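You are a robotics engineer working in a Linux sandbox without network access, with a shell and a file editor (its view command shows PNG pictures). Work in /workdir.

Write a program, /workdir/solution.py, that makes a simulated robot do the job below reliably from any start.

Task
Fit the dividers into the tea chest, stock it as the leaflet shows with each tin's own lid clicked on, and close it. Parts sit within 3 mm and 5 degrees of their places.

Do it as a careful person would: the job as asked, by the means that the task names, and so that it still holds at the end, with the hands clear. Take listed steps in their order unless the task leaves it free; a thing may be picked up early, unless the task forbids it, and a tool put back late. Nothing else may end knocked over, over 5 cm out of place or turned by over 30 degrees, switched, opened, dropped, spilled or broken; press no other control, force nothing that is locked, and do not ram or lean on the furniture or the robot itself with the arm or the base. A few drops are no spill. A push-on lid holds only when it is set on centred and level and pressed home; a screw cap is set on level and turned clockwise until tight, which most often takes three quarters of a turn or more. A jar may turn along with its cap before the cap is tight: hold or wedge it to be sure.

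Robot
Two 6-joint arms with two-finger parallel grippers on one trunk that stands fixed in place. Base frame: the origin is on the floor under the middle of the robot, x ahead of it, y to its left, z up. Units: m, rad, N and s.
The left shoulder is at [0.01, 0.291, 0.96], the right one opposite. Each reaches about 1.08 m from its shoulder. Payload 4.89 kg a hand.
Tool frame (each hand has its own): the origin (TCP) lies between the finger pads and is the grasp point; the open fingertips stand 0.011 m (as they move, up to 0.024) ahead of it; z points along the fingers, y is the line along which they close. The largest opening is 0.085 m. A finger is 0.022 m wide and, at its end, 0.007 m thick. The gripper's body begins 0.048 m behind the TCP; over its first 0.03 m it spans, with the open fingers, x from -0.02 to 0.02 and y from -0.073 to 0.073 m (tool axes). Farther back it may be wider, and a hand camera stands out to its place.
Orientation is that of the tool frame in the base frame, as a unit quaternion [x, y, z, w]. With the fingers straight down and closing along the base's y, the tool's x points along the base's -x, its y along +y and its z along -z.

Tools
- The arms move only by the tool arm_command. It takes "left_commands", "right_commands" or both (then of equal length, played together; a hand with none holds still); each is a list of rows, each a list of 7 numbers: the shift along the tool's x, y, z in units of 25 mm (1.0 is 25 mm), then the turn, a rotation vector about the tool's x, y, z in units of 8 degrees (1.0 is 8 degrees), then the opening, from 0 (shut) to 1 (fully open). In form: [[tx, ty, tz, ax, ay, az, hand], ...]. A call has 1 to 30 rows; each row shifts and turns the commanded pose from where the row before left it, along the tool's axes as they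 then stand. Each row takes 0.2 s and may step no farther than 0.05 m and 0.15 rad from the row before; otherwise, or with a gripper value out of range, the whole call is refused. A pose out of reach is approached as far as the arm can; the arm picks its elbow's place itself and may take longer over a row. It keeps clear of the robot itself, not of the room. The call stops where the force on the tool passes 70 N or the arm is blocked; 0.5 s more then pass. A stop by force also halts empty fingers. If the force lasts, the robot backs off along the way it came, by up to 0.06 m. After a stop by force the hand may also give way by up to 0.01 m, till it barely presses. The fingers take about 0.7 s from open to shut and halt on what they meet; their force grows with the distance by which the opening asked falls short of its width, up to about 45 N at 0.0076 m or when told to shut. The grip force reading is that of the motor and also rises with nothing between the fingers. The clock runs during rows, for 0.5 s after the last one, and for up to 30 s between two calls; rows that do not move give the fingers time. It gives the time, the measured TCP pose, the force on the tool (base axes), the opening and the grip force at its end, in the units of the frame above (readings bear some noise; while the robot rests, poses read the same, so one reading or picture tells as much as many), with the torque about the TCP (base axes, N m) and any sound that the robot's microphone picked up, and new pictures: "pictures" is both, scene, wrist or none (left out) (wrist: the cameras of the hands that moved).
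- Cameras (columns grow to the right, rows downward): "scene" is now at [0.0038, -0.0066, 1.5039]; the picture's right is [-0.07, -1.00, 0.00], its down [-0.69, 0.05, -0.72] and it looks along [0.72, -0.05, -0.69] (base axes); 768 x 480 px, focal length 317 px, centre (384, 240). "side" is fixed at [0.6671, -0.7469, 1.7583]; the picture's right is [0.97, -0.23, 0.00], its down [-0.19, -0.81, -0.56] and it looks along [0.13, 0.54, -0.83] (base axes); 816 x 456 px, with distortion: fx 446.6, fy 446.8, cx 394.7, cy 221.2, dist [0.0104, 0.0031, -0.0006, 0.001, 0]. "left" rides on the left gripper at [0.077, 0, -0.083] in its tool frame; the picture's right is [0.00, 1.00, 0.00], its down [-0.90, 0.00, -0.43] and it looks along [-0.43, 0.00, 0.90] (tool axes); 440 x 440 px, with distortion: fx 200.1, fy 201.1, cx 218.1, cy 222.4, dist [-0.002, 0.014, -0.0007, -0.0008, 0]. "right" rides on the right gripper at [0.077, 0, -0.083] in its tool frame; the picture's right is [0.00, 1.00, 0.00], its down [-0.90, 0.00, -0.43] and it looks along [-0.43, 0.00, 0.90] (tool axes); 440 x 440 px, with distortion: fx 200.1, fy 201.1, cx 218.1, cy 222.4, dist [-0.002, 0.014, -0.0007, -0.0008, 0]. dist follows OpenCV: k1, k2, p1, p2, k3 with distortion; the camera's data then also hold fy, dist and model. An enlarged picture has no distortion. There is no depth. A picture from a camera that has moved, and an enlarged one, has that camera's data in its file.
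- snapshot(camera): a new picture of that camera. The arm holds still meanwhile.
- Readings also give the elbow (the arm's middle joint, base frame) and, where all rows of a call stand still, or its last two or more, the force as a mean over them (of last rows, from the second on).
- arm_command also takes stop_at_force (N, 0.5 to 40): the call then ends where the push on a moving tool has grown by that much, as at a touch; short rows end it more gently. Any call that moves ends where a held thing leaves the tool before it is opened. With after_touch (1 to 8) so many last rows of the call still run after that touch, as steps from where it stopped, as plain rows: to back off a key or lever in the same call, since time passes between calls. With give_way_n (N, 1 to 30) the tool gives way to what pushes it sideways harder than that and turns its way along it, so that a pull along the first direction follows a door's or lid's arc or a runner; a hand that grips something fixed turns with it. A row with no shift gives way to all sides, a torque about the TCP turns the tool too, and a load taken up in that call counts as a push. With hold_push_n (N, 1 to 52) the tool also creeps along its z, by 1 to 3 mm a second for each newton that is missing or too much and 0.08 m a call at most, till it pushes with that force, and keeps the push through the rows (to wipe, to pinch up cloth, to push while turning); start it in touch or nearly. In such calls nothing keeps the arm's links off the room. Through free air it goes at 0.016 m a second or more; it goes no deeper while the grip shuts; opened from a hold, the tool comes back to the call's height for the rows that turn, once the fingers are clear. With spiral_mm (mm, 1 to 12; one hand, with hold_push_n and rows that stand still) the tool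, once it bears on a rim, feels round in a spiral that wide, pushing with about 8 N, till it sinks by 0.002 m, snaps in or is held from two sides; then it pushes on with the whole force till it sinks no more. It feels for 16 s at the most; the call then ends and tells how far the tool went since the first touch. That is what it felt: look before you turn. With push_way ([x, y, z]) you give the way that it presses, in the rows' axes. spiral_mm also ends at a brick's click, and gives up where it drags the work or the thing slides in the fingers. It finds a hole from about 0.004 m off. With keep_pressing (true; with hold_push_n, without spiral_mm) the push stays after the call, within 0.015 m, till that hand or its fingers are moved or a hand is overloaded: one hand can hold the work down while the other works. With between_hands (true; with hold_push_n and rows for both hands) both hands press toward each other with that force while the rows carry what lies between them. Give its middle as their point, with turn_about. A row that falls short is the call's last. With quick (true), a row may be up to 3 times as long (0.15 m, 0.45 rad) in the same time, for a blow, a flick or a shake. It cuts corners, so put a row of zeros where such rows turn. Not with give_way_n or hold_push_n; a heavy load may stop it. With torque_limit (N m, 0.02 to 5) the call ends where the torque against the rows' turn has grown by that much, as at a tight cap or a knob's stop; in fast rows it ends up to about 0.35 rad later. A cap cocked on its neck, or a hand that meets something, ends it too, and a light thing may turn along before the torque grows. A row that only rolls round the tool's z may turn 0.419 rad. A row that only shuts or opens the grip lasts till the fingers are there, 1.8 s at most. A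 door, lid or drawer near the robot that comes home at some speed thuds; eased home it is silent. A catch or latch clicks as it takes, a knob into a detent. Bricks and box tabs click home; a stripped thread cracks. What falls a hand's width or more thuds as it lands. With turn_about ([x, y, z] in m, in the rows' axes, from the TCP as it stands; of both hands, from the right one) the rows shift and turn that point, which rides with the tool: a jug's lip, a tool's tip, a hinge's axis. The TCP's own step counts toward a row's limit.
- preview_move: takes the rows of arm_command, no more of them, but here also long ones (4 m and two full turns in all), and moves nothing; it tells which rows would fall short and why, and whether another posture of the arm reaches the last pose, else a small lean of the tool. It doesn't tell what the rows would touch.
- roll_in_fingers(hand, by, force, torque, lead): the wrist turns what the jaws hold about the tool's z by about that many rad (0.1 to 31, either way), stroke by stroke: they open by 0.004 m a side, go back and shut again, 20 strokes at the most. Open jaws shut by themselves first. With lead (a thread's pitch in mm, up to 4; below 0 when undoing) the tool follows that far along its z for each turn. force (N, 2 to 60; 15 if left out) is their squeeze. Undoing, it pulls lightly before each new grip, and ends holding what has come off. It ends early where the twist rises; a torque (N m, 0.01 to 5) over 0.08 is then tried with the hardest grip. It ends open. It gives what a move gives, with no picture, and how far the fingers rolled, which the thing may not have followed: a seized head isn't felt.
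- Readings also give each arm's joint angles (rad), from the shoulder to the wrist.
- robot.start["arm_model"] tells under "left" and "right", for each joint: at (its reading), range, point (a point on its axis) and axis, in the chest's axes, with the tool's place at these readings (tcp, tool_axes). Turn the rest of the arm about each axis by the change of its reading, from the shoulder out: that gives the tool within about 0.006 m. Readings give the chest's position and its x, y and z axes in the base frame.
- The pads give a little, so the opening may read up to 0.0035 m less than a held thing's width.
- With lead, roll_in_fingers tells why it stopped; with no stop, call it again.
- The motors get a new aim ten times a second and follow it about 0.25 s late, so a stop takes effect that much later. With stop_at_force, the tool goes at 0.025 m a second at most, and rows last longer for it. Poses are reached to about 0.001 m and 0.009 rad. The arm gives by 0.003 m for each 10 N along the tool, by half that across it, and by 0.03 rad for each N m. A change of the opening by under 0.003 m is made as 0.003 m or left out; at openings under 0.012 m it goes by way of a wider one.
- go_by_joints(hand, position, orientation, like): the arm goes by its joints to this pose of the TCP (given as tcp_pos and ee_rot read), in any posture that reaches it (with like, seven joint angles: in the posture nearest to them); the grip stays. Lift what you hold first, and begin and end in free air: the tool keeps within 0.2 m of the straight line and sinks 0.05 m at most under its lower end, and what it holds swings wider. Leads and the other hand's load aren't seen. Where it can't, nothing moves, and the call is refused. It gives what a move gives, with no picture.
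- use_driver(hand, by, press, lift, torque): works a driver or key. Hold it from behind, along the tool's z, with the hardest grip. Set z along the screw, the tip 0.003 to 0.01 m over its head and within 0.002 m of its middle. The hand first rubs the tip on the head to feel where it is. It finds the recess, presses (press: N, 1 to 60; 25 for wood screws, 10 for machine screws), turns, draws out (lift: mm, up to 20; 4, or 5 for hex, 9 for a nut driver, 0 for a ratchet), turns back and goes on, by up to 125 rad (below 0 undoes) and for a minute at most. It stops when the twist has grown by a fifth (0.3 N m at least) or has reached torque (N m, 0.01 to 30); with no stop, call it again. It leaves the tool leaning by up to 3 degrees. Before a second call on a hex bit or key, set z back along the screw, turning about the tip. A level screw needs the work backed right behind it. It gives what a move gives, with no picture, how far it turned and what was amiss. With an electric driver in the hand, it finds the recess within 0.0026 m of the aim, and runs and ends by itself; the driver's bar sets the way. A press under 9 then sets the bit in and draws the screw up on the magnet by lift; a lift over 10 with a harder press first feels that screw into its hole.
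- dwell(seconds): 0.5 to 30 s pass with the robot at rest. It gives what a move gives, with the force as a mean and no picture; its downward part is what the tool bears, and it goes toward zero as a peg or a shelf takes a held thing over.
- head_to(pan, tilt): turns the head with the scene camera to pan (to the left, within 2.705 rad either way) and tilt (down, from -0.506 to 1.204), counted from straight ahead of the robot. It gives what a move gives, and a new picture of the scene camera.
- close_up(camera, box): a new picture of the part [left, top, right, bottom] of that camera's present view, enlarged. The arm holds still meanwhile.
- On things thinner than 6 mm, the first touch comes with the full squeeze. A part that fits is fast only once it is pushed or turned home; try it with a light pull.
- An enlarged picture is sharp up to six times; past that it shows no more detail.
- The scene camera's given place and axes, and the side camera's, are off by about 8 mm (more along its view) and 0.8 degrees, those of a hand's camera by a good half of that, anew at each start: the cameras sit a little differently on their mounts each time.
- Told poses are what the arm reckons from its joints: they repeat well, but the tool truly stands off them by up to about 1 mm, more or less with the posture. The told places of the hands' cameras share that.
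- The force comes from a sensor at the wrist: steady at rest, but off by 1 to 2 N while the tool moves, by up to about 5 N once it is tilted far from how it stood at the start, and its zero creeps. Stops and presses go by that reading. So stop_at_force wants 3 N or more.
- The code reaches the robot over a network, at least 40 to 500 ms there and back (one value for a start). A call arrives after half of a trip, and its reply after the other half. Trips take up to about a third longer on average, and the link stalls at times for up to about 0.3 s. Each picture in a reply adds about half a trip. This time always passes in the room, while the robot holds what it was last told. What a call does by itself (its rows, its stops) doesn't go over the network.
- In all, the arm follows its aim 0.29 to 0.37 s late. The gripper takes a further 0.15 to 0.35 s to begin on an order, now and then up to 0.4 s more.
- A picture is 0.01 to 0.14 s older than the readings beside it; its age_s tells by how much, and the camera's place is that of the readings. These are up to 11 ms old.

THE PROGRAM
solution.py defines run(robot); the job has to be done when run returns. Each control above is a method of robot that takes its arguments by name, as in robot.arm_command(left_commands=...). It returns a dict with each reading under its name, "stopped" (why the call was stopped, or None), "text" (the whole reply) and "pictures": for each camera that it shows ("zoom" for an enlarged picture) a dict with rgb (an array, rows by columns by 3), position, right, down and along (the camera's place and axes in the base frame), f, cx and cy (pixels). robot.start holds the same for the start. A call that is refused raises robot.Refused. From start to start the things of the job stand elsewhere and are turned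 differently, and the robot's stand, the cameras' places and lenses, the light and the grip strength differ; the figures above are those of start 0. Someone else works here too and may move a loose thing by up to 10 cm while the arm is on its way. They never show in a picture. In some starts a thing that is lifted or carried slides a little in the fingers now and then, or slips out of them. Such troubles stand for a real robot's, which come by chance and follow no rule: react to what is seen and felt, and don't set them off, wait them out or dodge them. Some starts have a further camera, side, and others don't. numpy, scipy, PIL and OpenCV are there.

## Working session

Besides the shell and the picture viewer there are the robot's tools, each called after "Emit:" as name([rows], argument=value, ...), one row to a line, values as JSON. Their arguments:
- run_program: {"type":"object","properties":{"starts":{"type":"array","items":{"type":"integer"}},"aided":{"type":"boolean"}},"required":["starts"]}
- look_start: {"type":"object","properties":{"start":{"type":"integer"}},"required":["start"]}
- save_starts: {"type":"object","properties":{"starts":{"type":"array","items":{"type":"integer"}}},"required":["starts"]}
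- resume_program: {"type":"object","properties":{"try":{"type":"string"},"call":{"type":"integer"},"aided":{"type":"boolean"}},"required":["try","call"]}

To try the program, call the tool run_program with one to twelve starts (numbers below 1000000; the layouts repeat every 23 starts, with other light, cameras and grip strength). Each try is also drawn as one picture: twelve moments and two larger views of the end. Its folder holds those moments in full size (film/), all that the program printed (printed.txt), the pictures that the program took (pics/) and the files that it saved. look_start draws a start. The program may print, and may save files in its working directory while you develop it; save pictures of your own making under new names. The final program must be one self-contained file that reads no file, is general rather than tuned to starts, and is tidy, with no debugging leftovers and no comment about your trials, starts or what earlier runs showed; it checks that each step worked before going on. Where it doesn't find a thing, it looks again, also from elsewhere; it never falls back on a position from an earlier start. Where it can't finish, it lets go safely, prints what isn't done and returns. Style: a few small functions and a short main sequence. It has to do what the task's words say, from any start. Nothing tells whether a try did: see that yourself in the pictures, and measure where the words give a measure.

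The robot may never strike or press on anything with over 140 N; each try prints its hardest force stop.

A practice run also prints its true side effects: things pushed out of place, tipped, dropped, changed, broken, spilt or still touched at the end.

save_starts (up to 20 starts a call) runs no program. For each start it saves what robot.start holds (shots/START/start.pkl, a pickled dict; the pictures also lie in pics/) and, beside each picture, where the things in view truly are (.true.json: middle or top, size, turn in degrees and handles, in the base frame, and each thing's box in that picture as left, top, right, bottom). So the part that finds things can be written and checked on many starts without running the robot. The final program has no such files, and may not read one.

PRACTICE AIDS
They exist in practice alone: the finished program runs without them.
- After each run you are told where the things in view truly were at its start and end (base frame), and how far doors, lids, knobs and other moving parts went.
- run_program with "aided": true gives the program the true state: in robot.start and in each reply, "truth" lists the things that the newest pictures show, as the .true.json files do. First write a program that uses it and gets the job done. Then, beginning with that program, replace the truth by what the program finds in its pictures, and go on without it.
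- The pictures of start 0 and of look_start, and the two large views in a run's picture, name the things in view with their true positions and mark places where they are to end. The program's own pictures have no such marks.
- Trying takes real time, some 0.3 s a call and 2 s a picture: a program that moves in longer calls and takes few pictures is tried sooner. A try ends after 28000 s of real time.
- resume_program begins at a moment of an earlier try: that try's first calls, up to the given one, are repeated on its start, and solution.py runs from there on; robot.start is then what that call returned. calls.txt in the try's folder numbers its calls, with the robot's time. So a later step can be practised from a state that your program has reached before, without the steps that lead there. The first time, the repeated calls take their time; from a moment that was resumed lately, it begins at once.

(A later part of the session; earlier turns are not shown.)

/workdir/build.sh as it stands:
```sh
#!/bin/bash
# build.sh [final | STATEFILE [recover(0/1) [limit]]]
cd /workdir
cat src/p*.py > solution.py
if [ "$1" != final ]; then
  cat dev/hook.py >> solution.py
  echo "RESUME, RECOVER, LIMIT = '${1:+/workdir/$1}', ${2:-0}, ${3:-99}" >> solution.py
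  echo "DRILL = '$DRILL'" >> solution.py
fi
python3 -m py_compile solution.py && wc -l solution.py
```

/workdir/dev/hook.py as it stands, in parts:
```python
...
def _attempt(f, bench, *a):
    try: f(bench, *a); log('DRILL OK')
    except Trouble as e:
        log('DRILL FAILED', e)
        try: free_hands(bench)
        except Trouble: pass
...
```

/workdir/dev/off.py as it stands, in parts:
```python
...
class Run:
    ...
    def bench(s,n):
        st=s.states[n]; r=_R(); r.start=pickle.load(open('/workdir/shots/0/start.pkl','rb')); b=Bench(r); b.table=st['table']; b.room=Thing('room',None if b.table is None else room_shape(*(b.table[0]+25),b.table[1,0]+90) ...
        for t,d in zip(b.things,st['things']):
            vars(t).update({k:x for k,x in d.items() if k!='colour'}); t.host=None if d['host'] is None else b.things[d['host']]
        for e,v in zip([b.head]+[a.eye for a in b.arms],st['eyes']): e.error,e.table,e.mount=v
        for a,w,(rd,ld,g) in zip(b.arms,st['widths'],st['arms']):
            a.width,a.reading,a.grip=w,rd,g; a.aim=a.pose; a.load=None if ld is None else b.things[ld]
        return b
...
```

```bash
cd /workdir; grep -n -m1 -B12 -A4 "grip change" runs/032_start120/log.txt | cut -c1-220
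```

```text
85-  76  198.3        see [31] long divider [750.5 466.5 19.1 yaw -102.3 tilt 88.0] moved 0.7 0.1 fill 0.97 edges 0.61 
86-  78  198.3        see [32, 33] long divider [750.6 467.4 19.1 yaw -102.4 tilt 88.0] moved 1.2 0.2 fill 0.96 edges 0.55 
87-  78  198.3        see [32, 33] long divider [762.5 466.2 22.0 yaw 83.2 tilt 0.0] moved 7.2 0.2 fill 0.43 edges 0.07 
88-  78  198.3        see [32, 33] long divider [763.7 436.2 22.0 yaw 77.8 tilt 0.0] moved 24.2 5.1 fill -0.00 edges 0.13 
89-  78  198.3        see [32, 33] long divider [762.4 466.1 22.0 yaw 83.1 tilt 0.0] moved 7.3 0.4 fill 0.43 edges 0.07 
90-  78  198.3        see [32, 33] long divider [773.1 479.2 22.0 yaw 77.8 tilt 0.0] moved 24.1 4.9 fill 0.13 edges 0.10 
91-  78  198.3      best -> left cost 20.4 tilt 10 open 60 final False
92-  80  207.2      feel -> short 0.6 err [0.2 0.5 0.3] 0.18 F [-0.5, -0.2, 0.1] twist -0.04
93-  82  211.4    take -> opening 44.0 force 37.2 grip [-74.8 0.0 25.3 yaw -0.0 tilt 90.0]
94-  82  211.4    hand_over left
95-  82  211.4      onward -> tool [717.5 -55.0 178.0 yaw 32.5 tilt 48.8] drop 0.0 final True
96-  84  217.7        see [34] long divider [791.4 -29.3 169.8 yaw -155.0 tilt 42.3] moved 0.2 0.1 fill 0.90 edges 0.62 
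97:  84  217.7      grip change [ 0.4  0.5 -0.7] turn 0.1 slid 1.1
98-  84  217.7      take long divider[791.4 -29.3 169.8 yaw -155.0 tilt 42.3]
99-  84  217.7        best -> right cost 9.5 tilt 46 open 20 final True
100-  87  225.4          see [35] long divider [791.1 -29.5 169.8 yaw -154.6 tilt 42.3] moved 0.4 0.4 fill 0.93 edges 0.65 
101-  87  225.4        best -> right cost 8.3 tilt 46 open 20 final True
```

```bash
cd /workdir; grep -n "LIMIT\|DRILL" dev/hook.py; sed -n '/DRILL ==/,+12p' dev/hook.py | head -60
```

```text
110:        elif DRILL:
118:    try: f(bench, *a); log('DRILL OK')
120:        log('DRILL FAILED', e)
124:    log('DRILL topple', thing.name); bench.survey()
139:    if DRILL == 'drops' and t and len(rows) > 8 and not k and t.name not in _dropped:
142:            n = int(_rng.integers(2, len(rows) - 2)); log('DRILL drop', t.name, 'row', n, 'of', len(rows))
150:    if DRILL == 'groove':
161:    elif DRILL == 'drops':
168:        for t in bench.dividers[:3] if DRILL == 'flat' or _rng.random() < 0.45 else [tins[i], lids[i], cartons[i]]:
177:    for t in order[order.index(thing):][:LIMIT]:
    if DRILL == 'drops' and t and len(rows) > 8 and not k and t.name not in _dropped:
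        _dropped.add(t.name)
        if _rng.random() < 0.4:
            n = int(_rng.integers(2, len(rows) - 2)); log('DRILL drop', t.name, 'row', n, 'of', len(rows))
            arm.load, arm.width = None, min(arm.opening + 14, 85); arm.aim = arm.home
            _send(arm, rows[:n] + [r[:6] + [arm.width / 85] for r in rows[n:n + 3]]); arm.aim = arm.pose
            t.pose = arm.pose @ arm.grip; raise Trouble('drill drop')
    return _send(arm, rows, **k)
Arm.send = _sent
def drill(robot):
    bench = Bench(robot); prepare(bench); (tins, lids), cartons = lay_out(bench)
    if DRILL == 'groove':
        t = bench.dividers[0]; bench.survey(); arm = take(bench, t).arm
    elif DRILL == 'drops':
        for t in bench.dividers + tins: _attempt(fit, bench, t)
        for t, l in zip(tins, lids): _attempt(close_tin, bench, t, l)
        for t in cartons: _attempt(fit, bench, t)
        _attempt(review, bench, lids + cartons); _attempt(fit, bench, bench.cover)
    else:
        i = int(_rng.integers(4))
        for t in bench.dividers[:3] if DRILL == 'flat' or _rng.random() < 0.45 else [tins[i], lids[i], cartons[i]]:
            _attempt(_topple, bench, t)
            _attempt(close_tin, bench, tins[i], t) if t.shape is LID else _attempt(fit, bench, t)
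    free_hands(bench)
def resumed(bench, thing):
    order = bench.dividers + sorted(bench.tins.values(), key=lambda t: -abs(t.seat[0, 3]) - t.seat[0, 3] / -100) 
```

```bash
cd /workdir; sed -n 100,125p dev/hook.py; sed -n 148,162p dev/hook.py
```

```text
            first = _pickle.load(open('/workdir/shots/0/start.pkl', 'rb'))
            now = robot.dwell(seconds=0.5); _S['calls'] += 0
            pics = {n: robot.snapshot(camera=n)['pictures'][n] for n in ('scene', 'left', 'right')}
            robot.start = {**first, **now, 'pictures': pics}
            bench = Bench(robot); bench.table = st['table']; bench.room = Thing('room', room_shape(*(bench.table[0] + 25), bench.table[1, 0] + 90), pose=st['room'])
            for t, d in zip(bench.things, st['things']):
                vars(t).update({k: x for k, x in d.items() if k != 'colour'}); t.host = None if d['host'] is None else bench.things[d['host']]
            for e, v in zip([bench.head] + [a.eye for a in bench.arms], st['eyes']): e.error, e.table, e.mount = v
            for a, w in zip(bench.arms, st['widths']): a.width = w
            resumed(bench, bench.things[st['thing']])
        elif DRILL:
            drill(robot)
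        else:
            _run(robot)
    except Exception:
        log(_tb.format_exc()); print(_tb.format_exc().splitlines()[-1])
    log('END cpu %.0f pics %d' % (_time.process_time(), _S['pics']))
def _attempt(f, bench, *a):
    try: f(bench, *a); log('DRILL OK')
    except Trouble as e:
        log('DRILL FAILED', e)
        try: free_hands(bench)
        except Trouble: pass
def _topple(bench, thing):
    log('DRILL topple', thing.name); bench.survey()
    if thing in bench.dividers:
def drill(robot):
    bench = Bench(robot); prepare(bench); (tins, lids), cartons = lay_out(bench)
    if DRILL == 'groove':
        t = bench.dividers[0]; bench.survey(); arm = take(bench, t).arm
        for end, aside in [(1, 0), (1, 1), (1, -1), (1, 0), (1, 1.5), (1, -1.5), (1, 0), (1, 2.2), (1, -2.2)]:
            tool, drop, final = hover(bench, arm, True)
            if not final: tool, drop, final = hover(bench, arm, True)
            v = bench.look_at(arm.eye, t); s1 = _sighting(t, t.pose, [v], bench.known(t), freedom(t.shape, (0, 1, 0), (0, 0, 1), arm.pose), 0)
            d = carried(inv(t.pose) @ s1.pose, np.array([[117 * end, 0, -15], [-117 * end, 0, -15]]))[:, 1]
            *via, inside = way_into_grooves(arm, tool, end, aside); lift = arm.lift; c0 = bench.chest.at.copy()
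            short = arm.feel(inside, 8, via); up = arm.lift - lift
            arm.go(arm.above(arm.pose, bench.known())); bench.check(arm.eye, bench.chest)
            print('side %+d aside %+d: %s short %.1f lift %.1f shoved %.1f | yawfit dipped %+.2f other %+.2f' % (end * np.sign(arm.grip[0, 0]), aside, 'in  ' if short < 2.5 and up < 2.3 else 'MISS', short, up, length(bench.chest.at - c0), *d))
    elif DRILL == 'drops':
        for t in bench.dividers + tins: _attempt(fit, bench, t)
```

```bash
cd /workdir; python3 - <<'E'
s=open('dev/hook.py').read()
s=s.replace("    elif DRILL == 'drops':\n        for t in bench.dividers + tins","""    elif DRILL == 'miss':
        globals()['GROPING'] = (5, 0, 0, 1.5, -1.5); _attempt(fit, bench, bench.dividers[0])
    elif DRILL == 'drops':
        for t in bench.dividers + tins""",1)
open('dev/hook.py','w').write(s)
E
DRILL=miss ./build.sh
```

```text
2095 solution.py
```

Emit:
run_program(starts=[160,128,135])

```text
start 160: the program ran to its end; ended at 279 s after 104 calls; force stops 0; side effects: none; picture: runs/039_start160/film.png
truly, at the start (base frame, m): tea chest middle [0.819, 0.072, 0.777], turned -179.0 degrees; long divider middle [0.725, 0.339, 0.768], turned -102.0 degrees; short divider middle [0.626, 0.361, 0.768], turned -102.0 degrees; short divider middle [0.659, 0.354, 0.768], turned -102.0 degrees; short divider middle [0.692, 0.346, 0.768], turned -102.0 degrees; red tea tin middle [0.642, -0.004, 0.768], turned 70.0 degrees; green tea tin middle [0.932, -0.043, 0.768], turned 100.0 degrees; blue tea tin middle [0.722, -0.149, 0.768], turned 74.0 degrees; yellow tea tin middle [1.08, -0.239, 0.768], turned 1.0 degrees; teal tea bag carton middle [0.643, -0.115, 0.77], turned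 26.0 degrees; white tea bag carton middle [0.813, -0.304, 0.77], turned -167.0 degrees; purple tea bag carton middle [0.618, -0.405, 0.77], turned 87.0 degrees; orange tea bag carton middle [0.652, -0.287, 0.77], turned 143.0 degrees; tea chest lid middle [0.914, 0.435, 0.757], turned 74.0 degrees; red tin lid middle [0.811, -0.204, 0.745], turned 81.0 degrees; green tin lid middle [0.818, 0.215, 0.745], turned -109.0 degrees
truly, at the end (base frame, m): tea chest middle [0.823, 0.073, 0.777], turned -179.0 degrees; long divider middle [0.823, 0.073, 0.77], turned -179.0 degrees; short divider middle [0.626, 0.361, 0.768], turned -102.0 degrees; short divider middle [0.659, 0.354, 0.768], turned -102.0 degrees; short divider middle [0.692, 0.346, 0.768], turned -102.0 degrees; red tea tin middle [0.642, -0.004, 0.768], turned 70.0 degrees; green tea tin middle [0.932, -0.043, 0.768], turned 100.0 degrees; blue tea tin middle [0.722, -0.149, 0.768], turned 74.0 degrees; yellow tea tin middle [1.08, -0.239, 0.768], turned 1.0 degrees; teal tea bag carton middle [0.643, -0.115, 0.77], turned 26.0 degrees; white tea bag carton middle [0.813, -0.304, 0.77], turned -167.0 degrees; purple tea bag carton middle [0.618, -0.405, 0.77], turned 87.0 degrees; orange tea bag carton middle [0.652, -0.287, 0.77], turned 143.0 degrees; tea chest lid middle [0.914, 0.435, 0.757], turned 74.0 degrees; red tin lid middle [0.811, -0.204, 0.745], turned 81.0 degrees; green tin lid middle [0.818, 0.215, 0.745], turned -109.0 degrees

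start 128: the program ran to its end; ended at 208 s after 88 calls; force stops 0; side effects: none; picture: runs/039_start128/film.png
truly, at the start (base frame, m): tea chest middle [0.801, 0.043, 0.777], turned -93.0 degrees; long divider middle [0.758, 0.38, 0.768], turned -94.0 degrees; short divider middle [0.656, 0.387, 0.768], turned -94.0 degrees; short divider middle [0.69, 0.384, 0.768], turned -94.0 degrees; short divider middle [0.724, 0.382, 0.768], turned -94.0 degrees; red tea tin middle [0.976, -0.168, 0.768], turned 57.0 degrees; green tea tin middle [0.733, -0.137, 0.768], turned -129.0 degrees; blue tea tin middle [0.635, -0.137, 0.768], turned -20.0 degrees; yellow tea tin middle [0.872, -0.234, 0.768], turned 61.0 degrees; teal tea bag carton middle [0.659, 0.159, 0.77], turned -62.0 degrees; white tea bag carton middle [0.663, -0.048, 0.77], turned 162.0 degrees; purple tea bag carton middle [0.962, -0.273, 0.77], turned -59.0 degrees; orange tea bag carton middle [0.655, -0.304, 0.77], turned -82.0 degrees; tea chest lid middle [0.894, 0.331, 0.757], turned -90.0 degrees; red tin lid middle [0.989, -0.457, 0.745], turned -33.0 degrees; green tin lid middle [0.873, -0.151, 0.745], turned -128.0 degrees
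truly, at the end (base frame, m): tea chest middle [0.801, 0.048, 0.777], turned -93.0 degrees; long divider middle [0.801, 0.047, 0.77], turned -93.0 degrees; short divider middle [0.656, 0.387, 0.768], turned -94.0 degrees; short divider middle [0.69, 0.384, 0.768], turned -94.0 degrees; short divider middle [0.724, 0.382, 0.768], turned -94.0 degrees; red tea tin middle [0.976, -0.168, 0.768], turned 57.0 degrees; green tea tin middle [0.733, -0.137, 0.768], turned -129.0 degrees; blue tea tin middle [0.635, -0.137, 0.768], turned -20.0 degrees; yellow tea tin middle [0.872, -0.234, 0.768], turned 61.0 degrees; teal tea bag carton middle [0.659, 0.159, 0.77], turned -62.0 degrees; white tea bag carton middle [0.663, -0.048, 0.77], turned 162.0 degrees; purple tea bag carton middle [0.962, -0.273, 0.77], turned -59.0 degrees; orange tea bag carton middle [0.655, -0.304, 0.77], turned -82.0 degrees; tea chest lid middle [0.894, 0.331, 0.757], turned -90.0 degrees; red tin lid middle [0.989, -0.457, 0.745], turned -33.0 degrees; green tin lid middle [0.873, -0.151, 0.745], turned -128.0 degrees

start 135: the program ran to its end; ended at 218 s after 86 calls; force stops 0; side effects: none; picture: runs/039_start135/film.png
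truly, at the start (base frame, m): tea chest middle [0.808, 0.147, 0.777], turned -91.0 degrees; long divider middle [0.767, 0.444, 0.768], turned -100.0 degrees; short divider middle [0.667, 0.461, 0.768], turned -100.0 degrees; short divider middle [0.7, 0.455, 0.768], turned -100.0 degrees; short divider middle [0.734, 0.449, 0.768], turned -100.0 degrees; red tea tin middle [0.978, 0.112, 0.768], turned 13.0 degrees; green tea tin middle [0.897, -0.293, 0.768], turned 76.0 degrees; blue tea tin middle [1.047, -0.238, 0.768], turned -104.0 degrees; yellow tea tin middle [0.96, -0.128, 0.768], turned -104.0 degrees; teal tea bag carton middle [0.679, -0.11, 0.77], turned 152.0 degrees; white tea bag carton middle [0.644, 0.264, 0.77], turned 180.0 degrees; purple tea bag carton middle [0.679, -0.253, 0.77], turned -169.0 degrees; orange tea bag carton middle [0.766, -0.214, 0.77], turned 66.0 degrees; tea chest lid middle [0.905, 0.49, 0.757], turned -103.0 degrees; red tin lid middle [0.882, -0.138, 0.745], turned -100.0 degrees; green tin lid middle [0.904, -0.046, 0.745], turned 31.0 degrees
truly, at the end (base frame, m): tea chest middle [0.808, 0.15, 0.777], turned -91.0 degrees; long divider middle [0.808, 0.151, 0.77], turned 89.0 degrees; short divider middle [0.667, 0.461, 0.768], turned -100.0 degrees; short divider middle [0.7, 0.455, 0.768], turned -100.0 degrees; short divider middle [0.734, 0.449, 0.768], turned -100.0 degrees; red tea tin middle [0.978, 0.112, 0.768], turned 13.0 degrees; green tea tin middle [0.897, -0.293, 0.768], turned 76.0 degrees; blue tea tin middle [1.047, -0.238, 0.768], turned -104.0 degrees; yellow tea tin middle [0.96, -0.128, 0.768], turned -104.0 degrees; teal tea bag carton middle [0.679, -0.11, 0.77], turned 152.0 degrees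; white tea bag carton middle [0.644, 0.264, 0.77], turned 180.0 degrees; purple tea bag carton middle [0.679, -0.253, 0.77], turned -169.0 degrees; orange tea bag carton middle [0.766, -0.214, 0.77], turned 66.0 degrees; tea chest lid middle [0.905, 0.49, 0.757], turned -103.0 degrees; red tin lid middle [0.882, -0.138, 0.745], turned -100.0 degrees; green tin lid middle [0.904, -0.046, 0.745], turned 31.0 degrees
```

```bash
cd /workdir; cp final_candidate_3.py solution.py; for d in runs/038_*; do echo == $d; sed -n '/fit long/,$p' $d/log.txt | grep -v " see \[" | cut -c1-150 | head -60; done
```

```text
== runs/038_*sed: can't read runs/038_*/log.txt: No such file or directory
```

```bash
cd /workdir; for d in runs/039_*; do echo == $d; sed -n '/fit long/,$p' $d/log.txt | grep -v " see \[" | grep "feel\|onward\|lower\|Trouble\|DRILL\|grip change\|set_down" | cut -c1-130 | head -34; done; ./build.sh final; cp solution.py final_candidate_4.py; diff final_candidate_3.py solution.py
```

```text
== runs/039_start128
  42  115.9      feel -> short 0.7 err [0.4 0.6 0.1] 0.27 F [0.2, 0.2, 1.0] twist 0.04
  43  117.9    set_down long divider
  43  117.9      onward -> tool [800.9 42.4 52.1 yaw 87.2 tilt 0.0] drop 0.0 final True
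  48  122.9      grip change [-0.1  0.5 -0.1] turn -0.1 slid 0.3
  48  122.9      onward -> tool [800.7 41.7 52.0 yaw 86.6 tilt 0.1] drop 0.0 final True
  50  132.7      feel -> short 4.4 err [0.6 1.8 3.9] 0.45 F [-0.5, -0.6, 1.9] twist -0.01
  51  134.3      onward -> tool [804.5 497.5 44.0 yaw -0.5 tilt 0.1] drop 0.0 final False
  53  140.4      grip change [ 1.3 -0.3 -0.2] turn -0.1 slid 1.4
  53  140.4      onward -> tool [805.8 497.8 43.7 yaw 0.1 tilt 0.2] drop 0.0 final False
  55  145.8      feel -> short 6.4 err [ 0.4 -0.   6.4] 0.51 F [0.2, 0.3, 1.9] twist -0.11
  64  161.5      feel -> short 0.7 err [ 0.1  0.4 -0.6] 0.20 F [0.0, -0.3, 1.1] twist -0.02
  65  163.5    set_down long divider
  65  163.5      onward -> tool [800.2 41.3 51.3 yaw 87.2 tilt 0.0] drop 0.0 final True
  70  169.5      grip change [-0.3  0.5 -0.5] turn -0.0 slid 0.6
  70  169.5      onward -> tool [800.4 45.2 50.8 yaw 86.8 tilt 0.0] drop 0.0 final True
  72  178.8      feel -> short 0.8 err [ 0.4 -0.1 -0.7] 0.29 F [0.2, 0.1, 1.0] twist 0.03
  73  183.9      feel -> short 2.9 err [0.4 0.1 2.9] 0.29 F [-2.5, 1.0, 9.7] twist 0.02
  85  197.4  DRILL OK
== runs/039_start135
  42  119.7      feel -> short 0.9 err [-0.2 -0.3 -0.8] 0.29 F [0.7, 0.3, -0.5] twist 0.06
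  43  122.0    set_down long divider
  43  122.0      onward -> tool [808.3 146.7 51.1 yaw 89.1 tilt 0.0] drop 0.0 final True
  48  127.1      grip change [-0.7 -0.3 -0.3] turn 0.2 slid 1.0
  48  127.1      onward -> tool [807.3 146.2 50.8 yaw 89.1 tilt 0.2] drop 0.0 final True
  50  137.6      feel -> short 9.5 err [0.4 1.7 9.4] 1.49 F [-0.2, -0.7, 1.2] twist 0.04
  51  139.3      onward -> tool [839.1 330.6 42.8 yaw -15.0 tilt 0.2] drop 0.0 final False
  53  144.8      grip change [ 0.6 -0.5 -0.2] turn -0.1 slid 0.9
  53  144.8      onward -> tool [839.8 331.0 42.7 yaw -15.0 tilt 0.1] drop 0.0 final False
  55  150.9      feel -> short 6.2 err [0.2 0.7 6.1] 0.48 F [0.2, -0.1, 1.2] twist 0.00
  62  166.2      feel -> short 0.2 err [0.1 0.2 0. ] 0.38 F [0.2, 0.8, 0.6] twist 0.00
  63  168.7    set_down long divider
  63  168.7      onward -> tool [807.6 147.2 52.0 yaw -90.9 tilt 0.0] drop 0.0 final True
  68  173.5      grip change [-0.6 -0.4  0.1] turn -0.0 slid 0.8
  68  173.5      onward -> tool [807.7 150.5 52.1 yaw -90.9 tilt 0.0] drop 0.0 final True
  70  184.7      feel -> short 0.9 err [-0.   0.5 -0.7] 0.18 F [0.2, 0.4, 0.4] twist -0.07
  71  190.1      feel -> short 2.2 err [0.1 0.  2.2] 0.16 F [-0.7, 0.1, 6.2] twist 0.02
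  83  205.5  DRILL OK
== runs/039_start160
  45  134.4      feel -> short 1.1 err [0.6 0.5 0.7] 0.08 F [0.4, 0.2, 0.6] twist 0.03
  46  136.6    set_down long divider
  46  136.6      onward -> tool [819.6 73.3 52.6 yaw 1.6 tilt 0.0] drop 0.0 final True
  49  141.8      grip change [-0.2  0.5 -0.1] turn 0.2 slid 0.6
  49  141.8      onward -> tool [819.6 72.1 52.5 yaw 1.2 tilt 0.2] drop 0.0 final True
  51  150.0      feel -> short 3.4 err [1.5 0.6 2.9] 0.28 F [1.8, 0.8, 4.8] twist -0.12
  52  151.8      onward -> tool [720.5 221.8 44.5 yaw 44.7 tilt 0.2] drop 0.0 final False
  54  158.4      grip change [ 2.2 -0.3 -1.1] turn -0.5 slid 3.1
  54  158.4      onward -> tool [743.0 500.1 44.6 yaw 119.4 tilt 0.4] drop 0.0 final False
  56  164.3      grip change [-0.  -0.1  0.1] turn -0.1 slid 0.3
  56  164.3      onward -> tool [718.2 499.9 43.4 yaw 135.1 tilt 0.4] drop 0.0 final False
  58  167.2      grip change [ 0.5 -0.2  0.3] turn -0.1 slid 0.8
  58  167.2      onward -> tool [717.7 500.1 43.7 yaw 135.0 tilt 0.5] drop 0.0 final False
  60  173.3      feel -> short 6.9 err [-0.1 -0.2  6.9] 0.34 F [0.2, -0.1, 1.7] twist 0.07
  67  187.8      feel -> short 0.4 err [-0.1  0.3 -0.2] 0.29 F [0.1, 0.2, 0.3] twist 0.03
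  68  190.0    set_down long divider
  68  190.0      onward -> tool [819.6 72.6 51.8 yaw 1.5 tilt 0.0] drop 0.0 final True
  71  196.1      grip change [ 0.3  0.4 -6.5] turn -0.6 slid 7.3
  71  196.1      onward -> tool [720.8 222.3 37.3 yaw 44.8 tilt 0.6] drop 0.0 final False
  73  201.4      grip change [ 0.1 -0.3  0.3] turn -0.1 slid 0.4
  73  201.4      onward -> tool [743.7 498.8 37.6 yaw 119.7 tilt 0.7] drop 0.0 final False
  75  207.3      grip change [0.4 0.  0.8] turn -0.1 slid 1.0
  75  207.3      onward -> tool [743.5 499.2 38.4 yaw 119.6 tilt 0.8] drop 0.0 final False
  77  211.5      feel -> short 11.2 err [ 0.4 -0.4 11.2] 0.16 F [0.3, 0.0, 1.6] twist -0.03
  84  226.7      feel -> short 0.7 err [-0.5  0.5  0.2] 0.42 F [-0.3, -0.2, 0.0] twist 0.00
  85  228.8    set_down long divider
  85  228.8      onward -> tool [822.9 73.0 52.2 yaw 1.5 tilt 0.0] drop 0.0 final True
  88  235.4      grip change [-0.1  0.4  0. ] turn -0.0 slid 0.2
  88  235.4      onward -> tool [822.7 72.2 52.2 yaw 1.3 tilt 0.0] drop 0.0 final True
  90  243.3      feel -> short 0.8 err [ 0.4  0.5 -0.5] 0.30 F [0.2, -0.1, 0.4] twist 0.01
  91  248.7      feel -> short 2.4 err [0.1 0.4 2.4] 0.28 F [-0.4, 0.4, 5.9] twist 0.13
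 101  269.0  DRILL OK
1911 solution.py
815c815
<         self.width, self.snaps = FULL_OPENING, 0
---
>         self.width, self.snaps, self.sway = FULL_OPENING, 0, 0
947c947
<         """Points on the hand and on what it holds, in the tool frame."""
---
>         """Points on the hand and on what it holds, in the tool frame, however far that may sway in the fingers."""
951c951
<             points = np.concatenate([points, carried(self.grip, edges)])
---
>             points = np.concatenate([points, *carried(spin(Y, np.unique([-self.sway, self.sway])) @ self.grip, edges)])
1318a1319,1321
> SPOTS = grid(np.arange(600, 1000, 12), np.arange(-450, 500, 12), [0])       # where things may be set down
> 
> 
1428,1431c1431,1433
<         spots = grid(np.arange(600, 1000, 12), np.arange(-450, 500, 12), [0])
<         room, points = self.room_at(spots, rests)
<         cost = length(spots - self.thing.at) / 300
<         cost += sum(np.maximum(length((spots - arm.base)[:, :2]) - 780, 0) ** 2 / 1500 for arm in arms)
---
>         room, points = self.room_at(SPOTS, rests)
>         cost = length(SPOTS - self.thing.at) / 300
>         cost += sum(np.maximum(length((SPOTS - arm.base)[:, :2]) - 780, 0) ** 2 / 1500 for arm in arms)
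1434c1436,1446
<         return cost.min(), (pose(spots[cost.argmin(0)]) @ rests)[cost.min(0) < cost.min() + 2.5]
---
>         return cost.min(), (pose(SPOTS[cost.argmin(0)]) @ rests)[cost.min(0) < cost.min() + 2.5]
> 
>     def nooks(self, arm):
>         """Yields the narrow places within reach where the held thing, if it is a divider, can still stand; best first."""
>         if self.thing in self.bench.dividers:
>             rests = spin(Z, range(0, 360, 15)) @ self.shape.rests[0]
>             room, points = self.room_at(SPOTS, rests)
>             free = (room > -10) & self.bench.on_table(points, 70).all(-1)
>             poses = (pose(SPOTS)[:, None] @ rests)[free]
>             cost = reach_cost(arm, poses @ inv(arm.grip), 0) + sum(gap(self.thing.pose, poses)) / 100
>             yield from poses[np.argsort(cost - np.minimum(room[free], 30) / 4)[:200], None]
1501c1513
<         for goals in chain([first] if direct else [], ways, [first] if first is self.seats else []):
---
>         for goals in chain([first] if direct else [], ways, self.nooks(arm), [first] if first is self.seats else []):
1558c1570
<     arm.load, arm.jaws, arm.grip, thing.host = thing, jaws, inv(plan.grasp), None
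---
>     arm.load, arm.jaws, arm.grip, arm.sway, thing.host = thing, jaws, inv(plan.grasp), 0, None
1651c1663,1666
<     """Puts the held thing into its seat, or else on the table, and lets go; tells whether it went into its seat."""
---
>     """Puts the held thing into its seat, or else on the table, and lets go; tells whether it went into its seat.
> 
>     Once it has met something, it may have turned in the fingers and is carried higher.
>     """
1656a1672
>         arm.sway = 11
```

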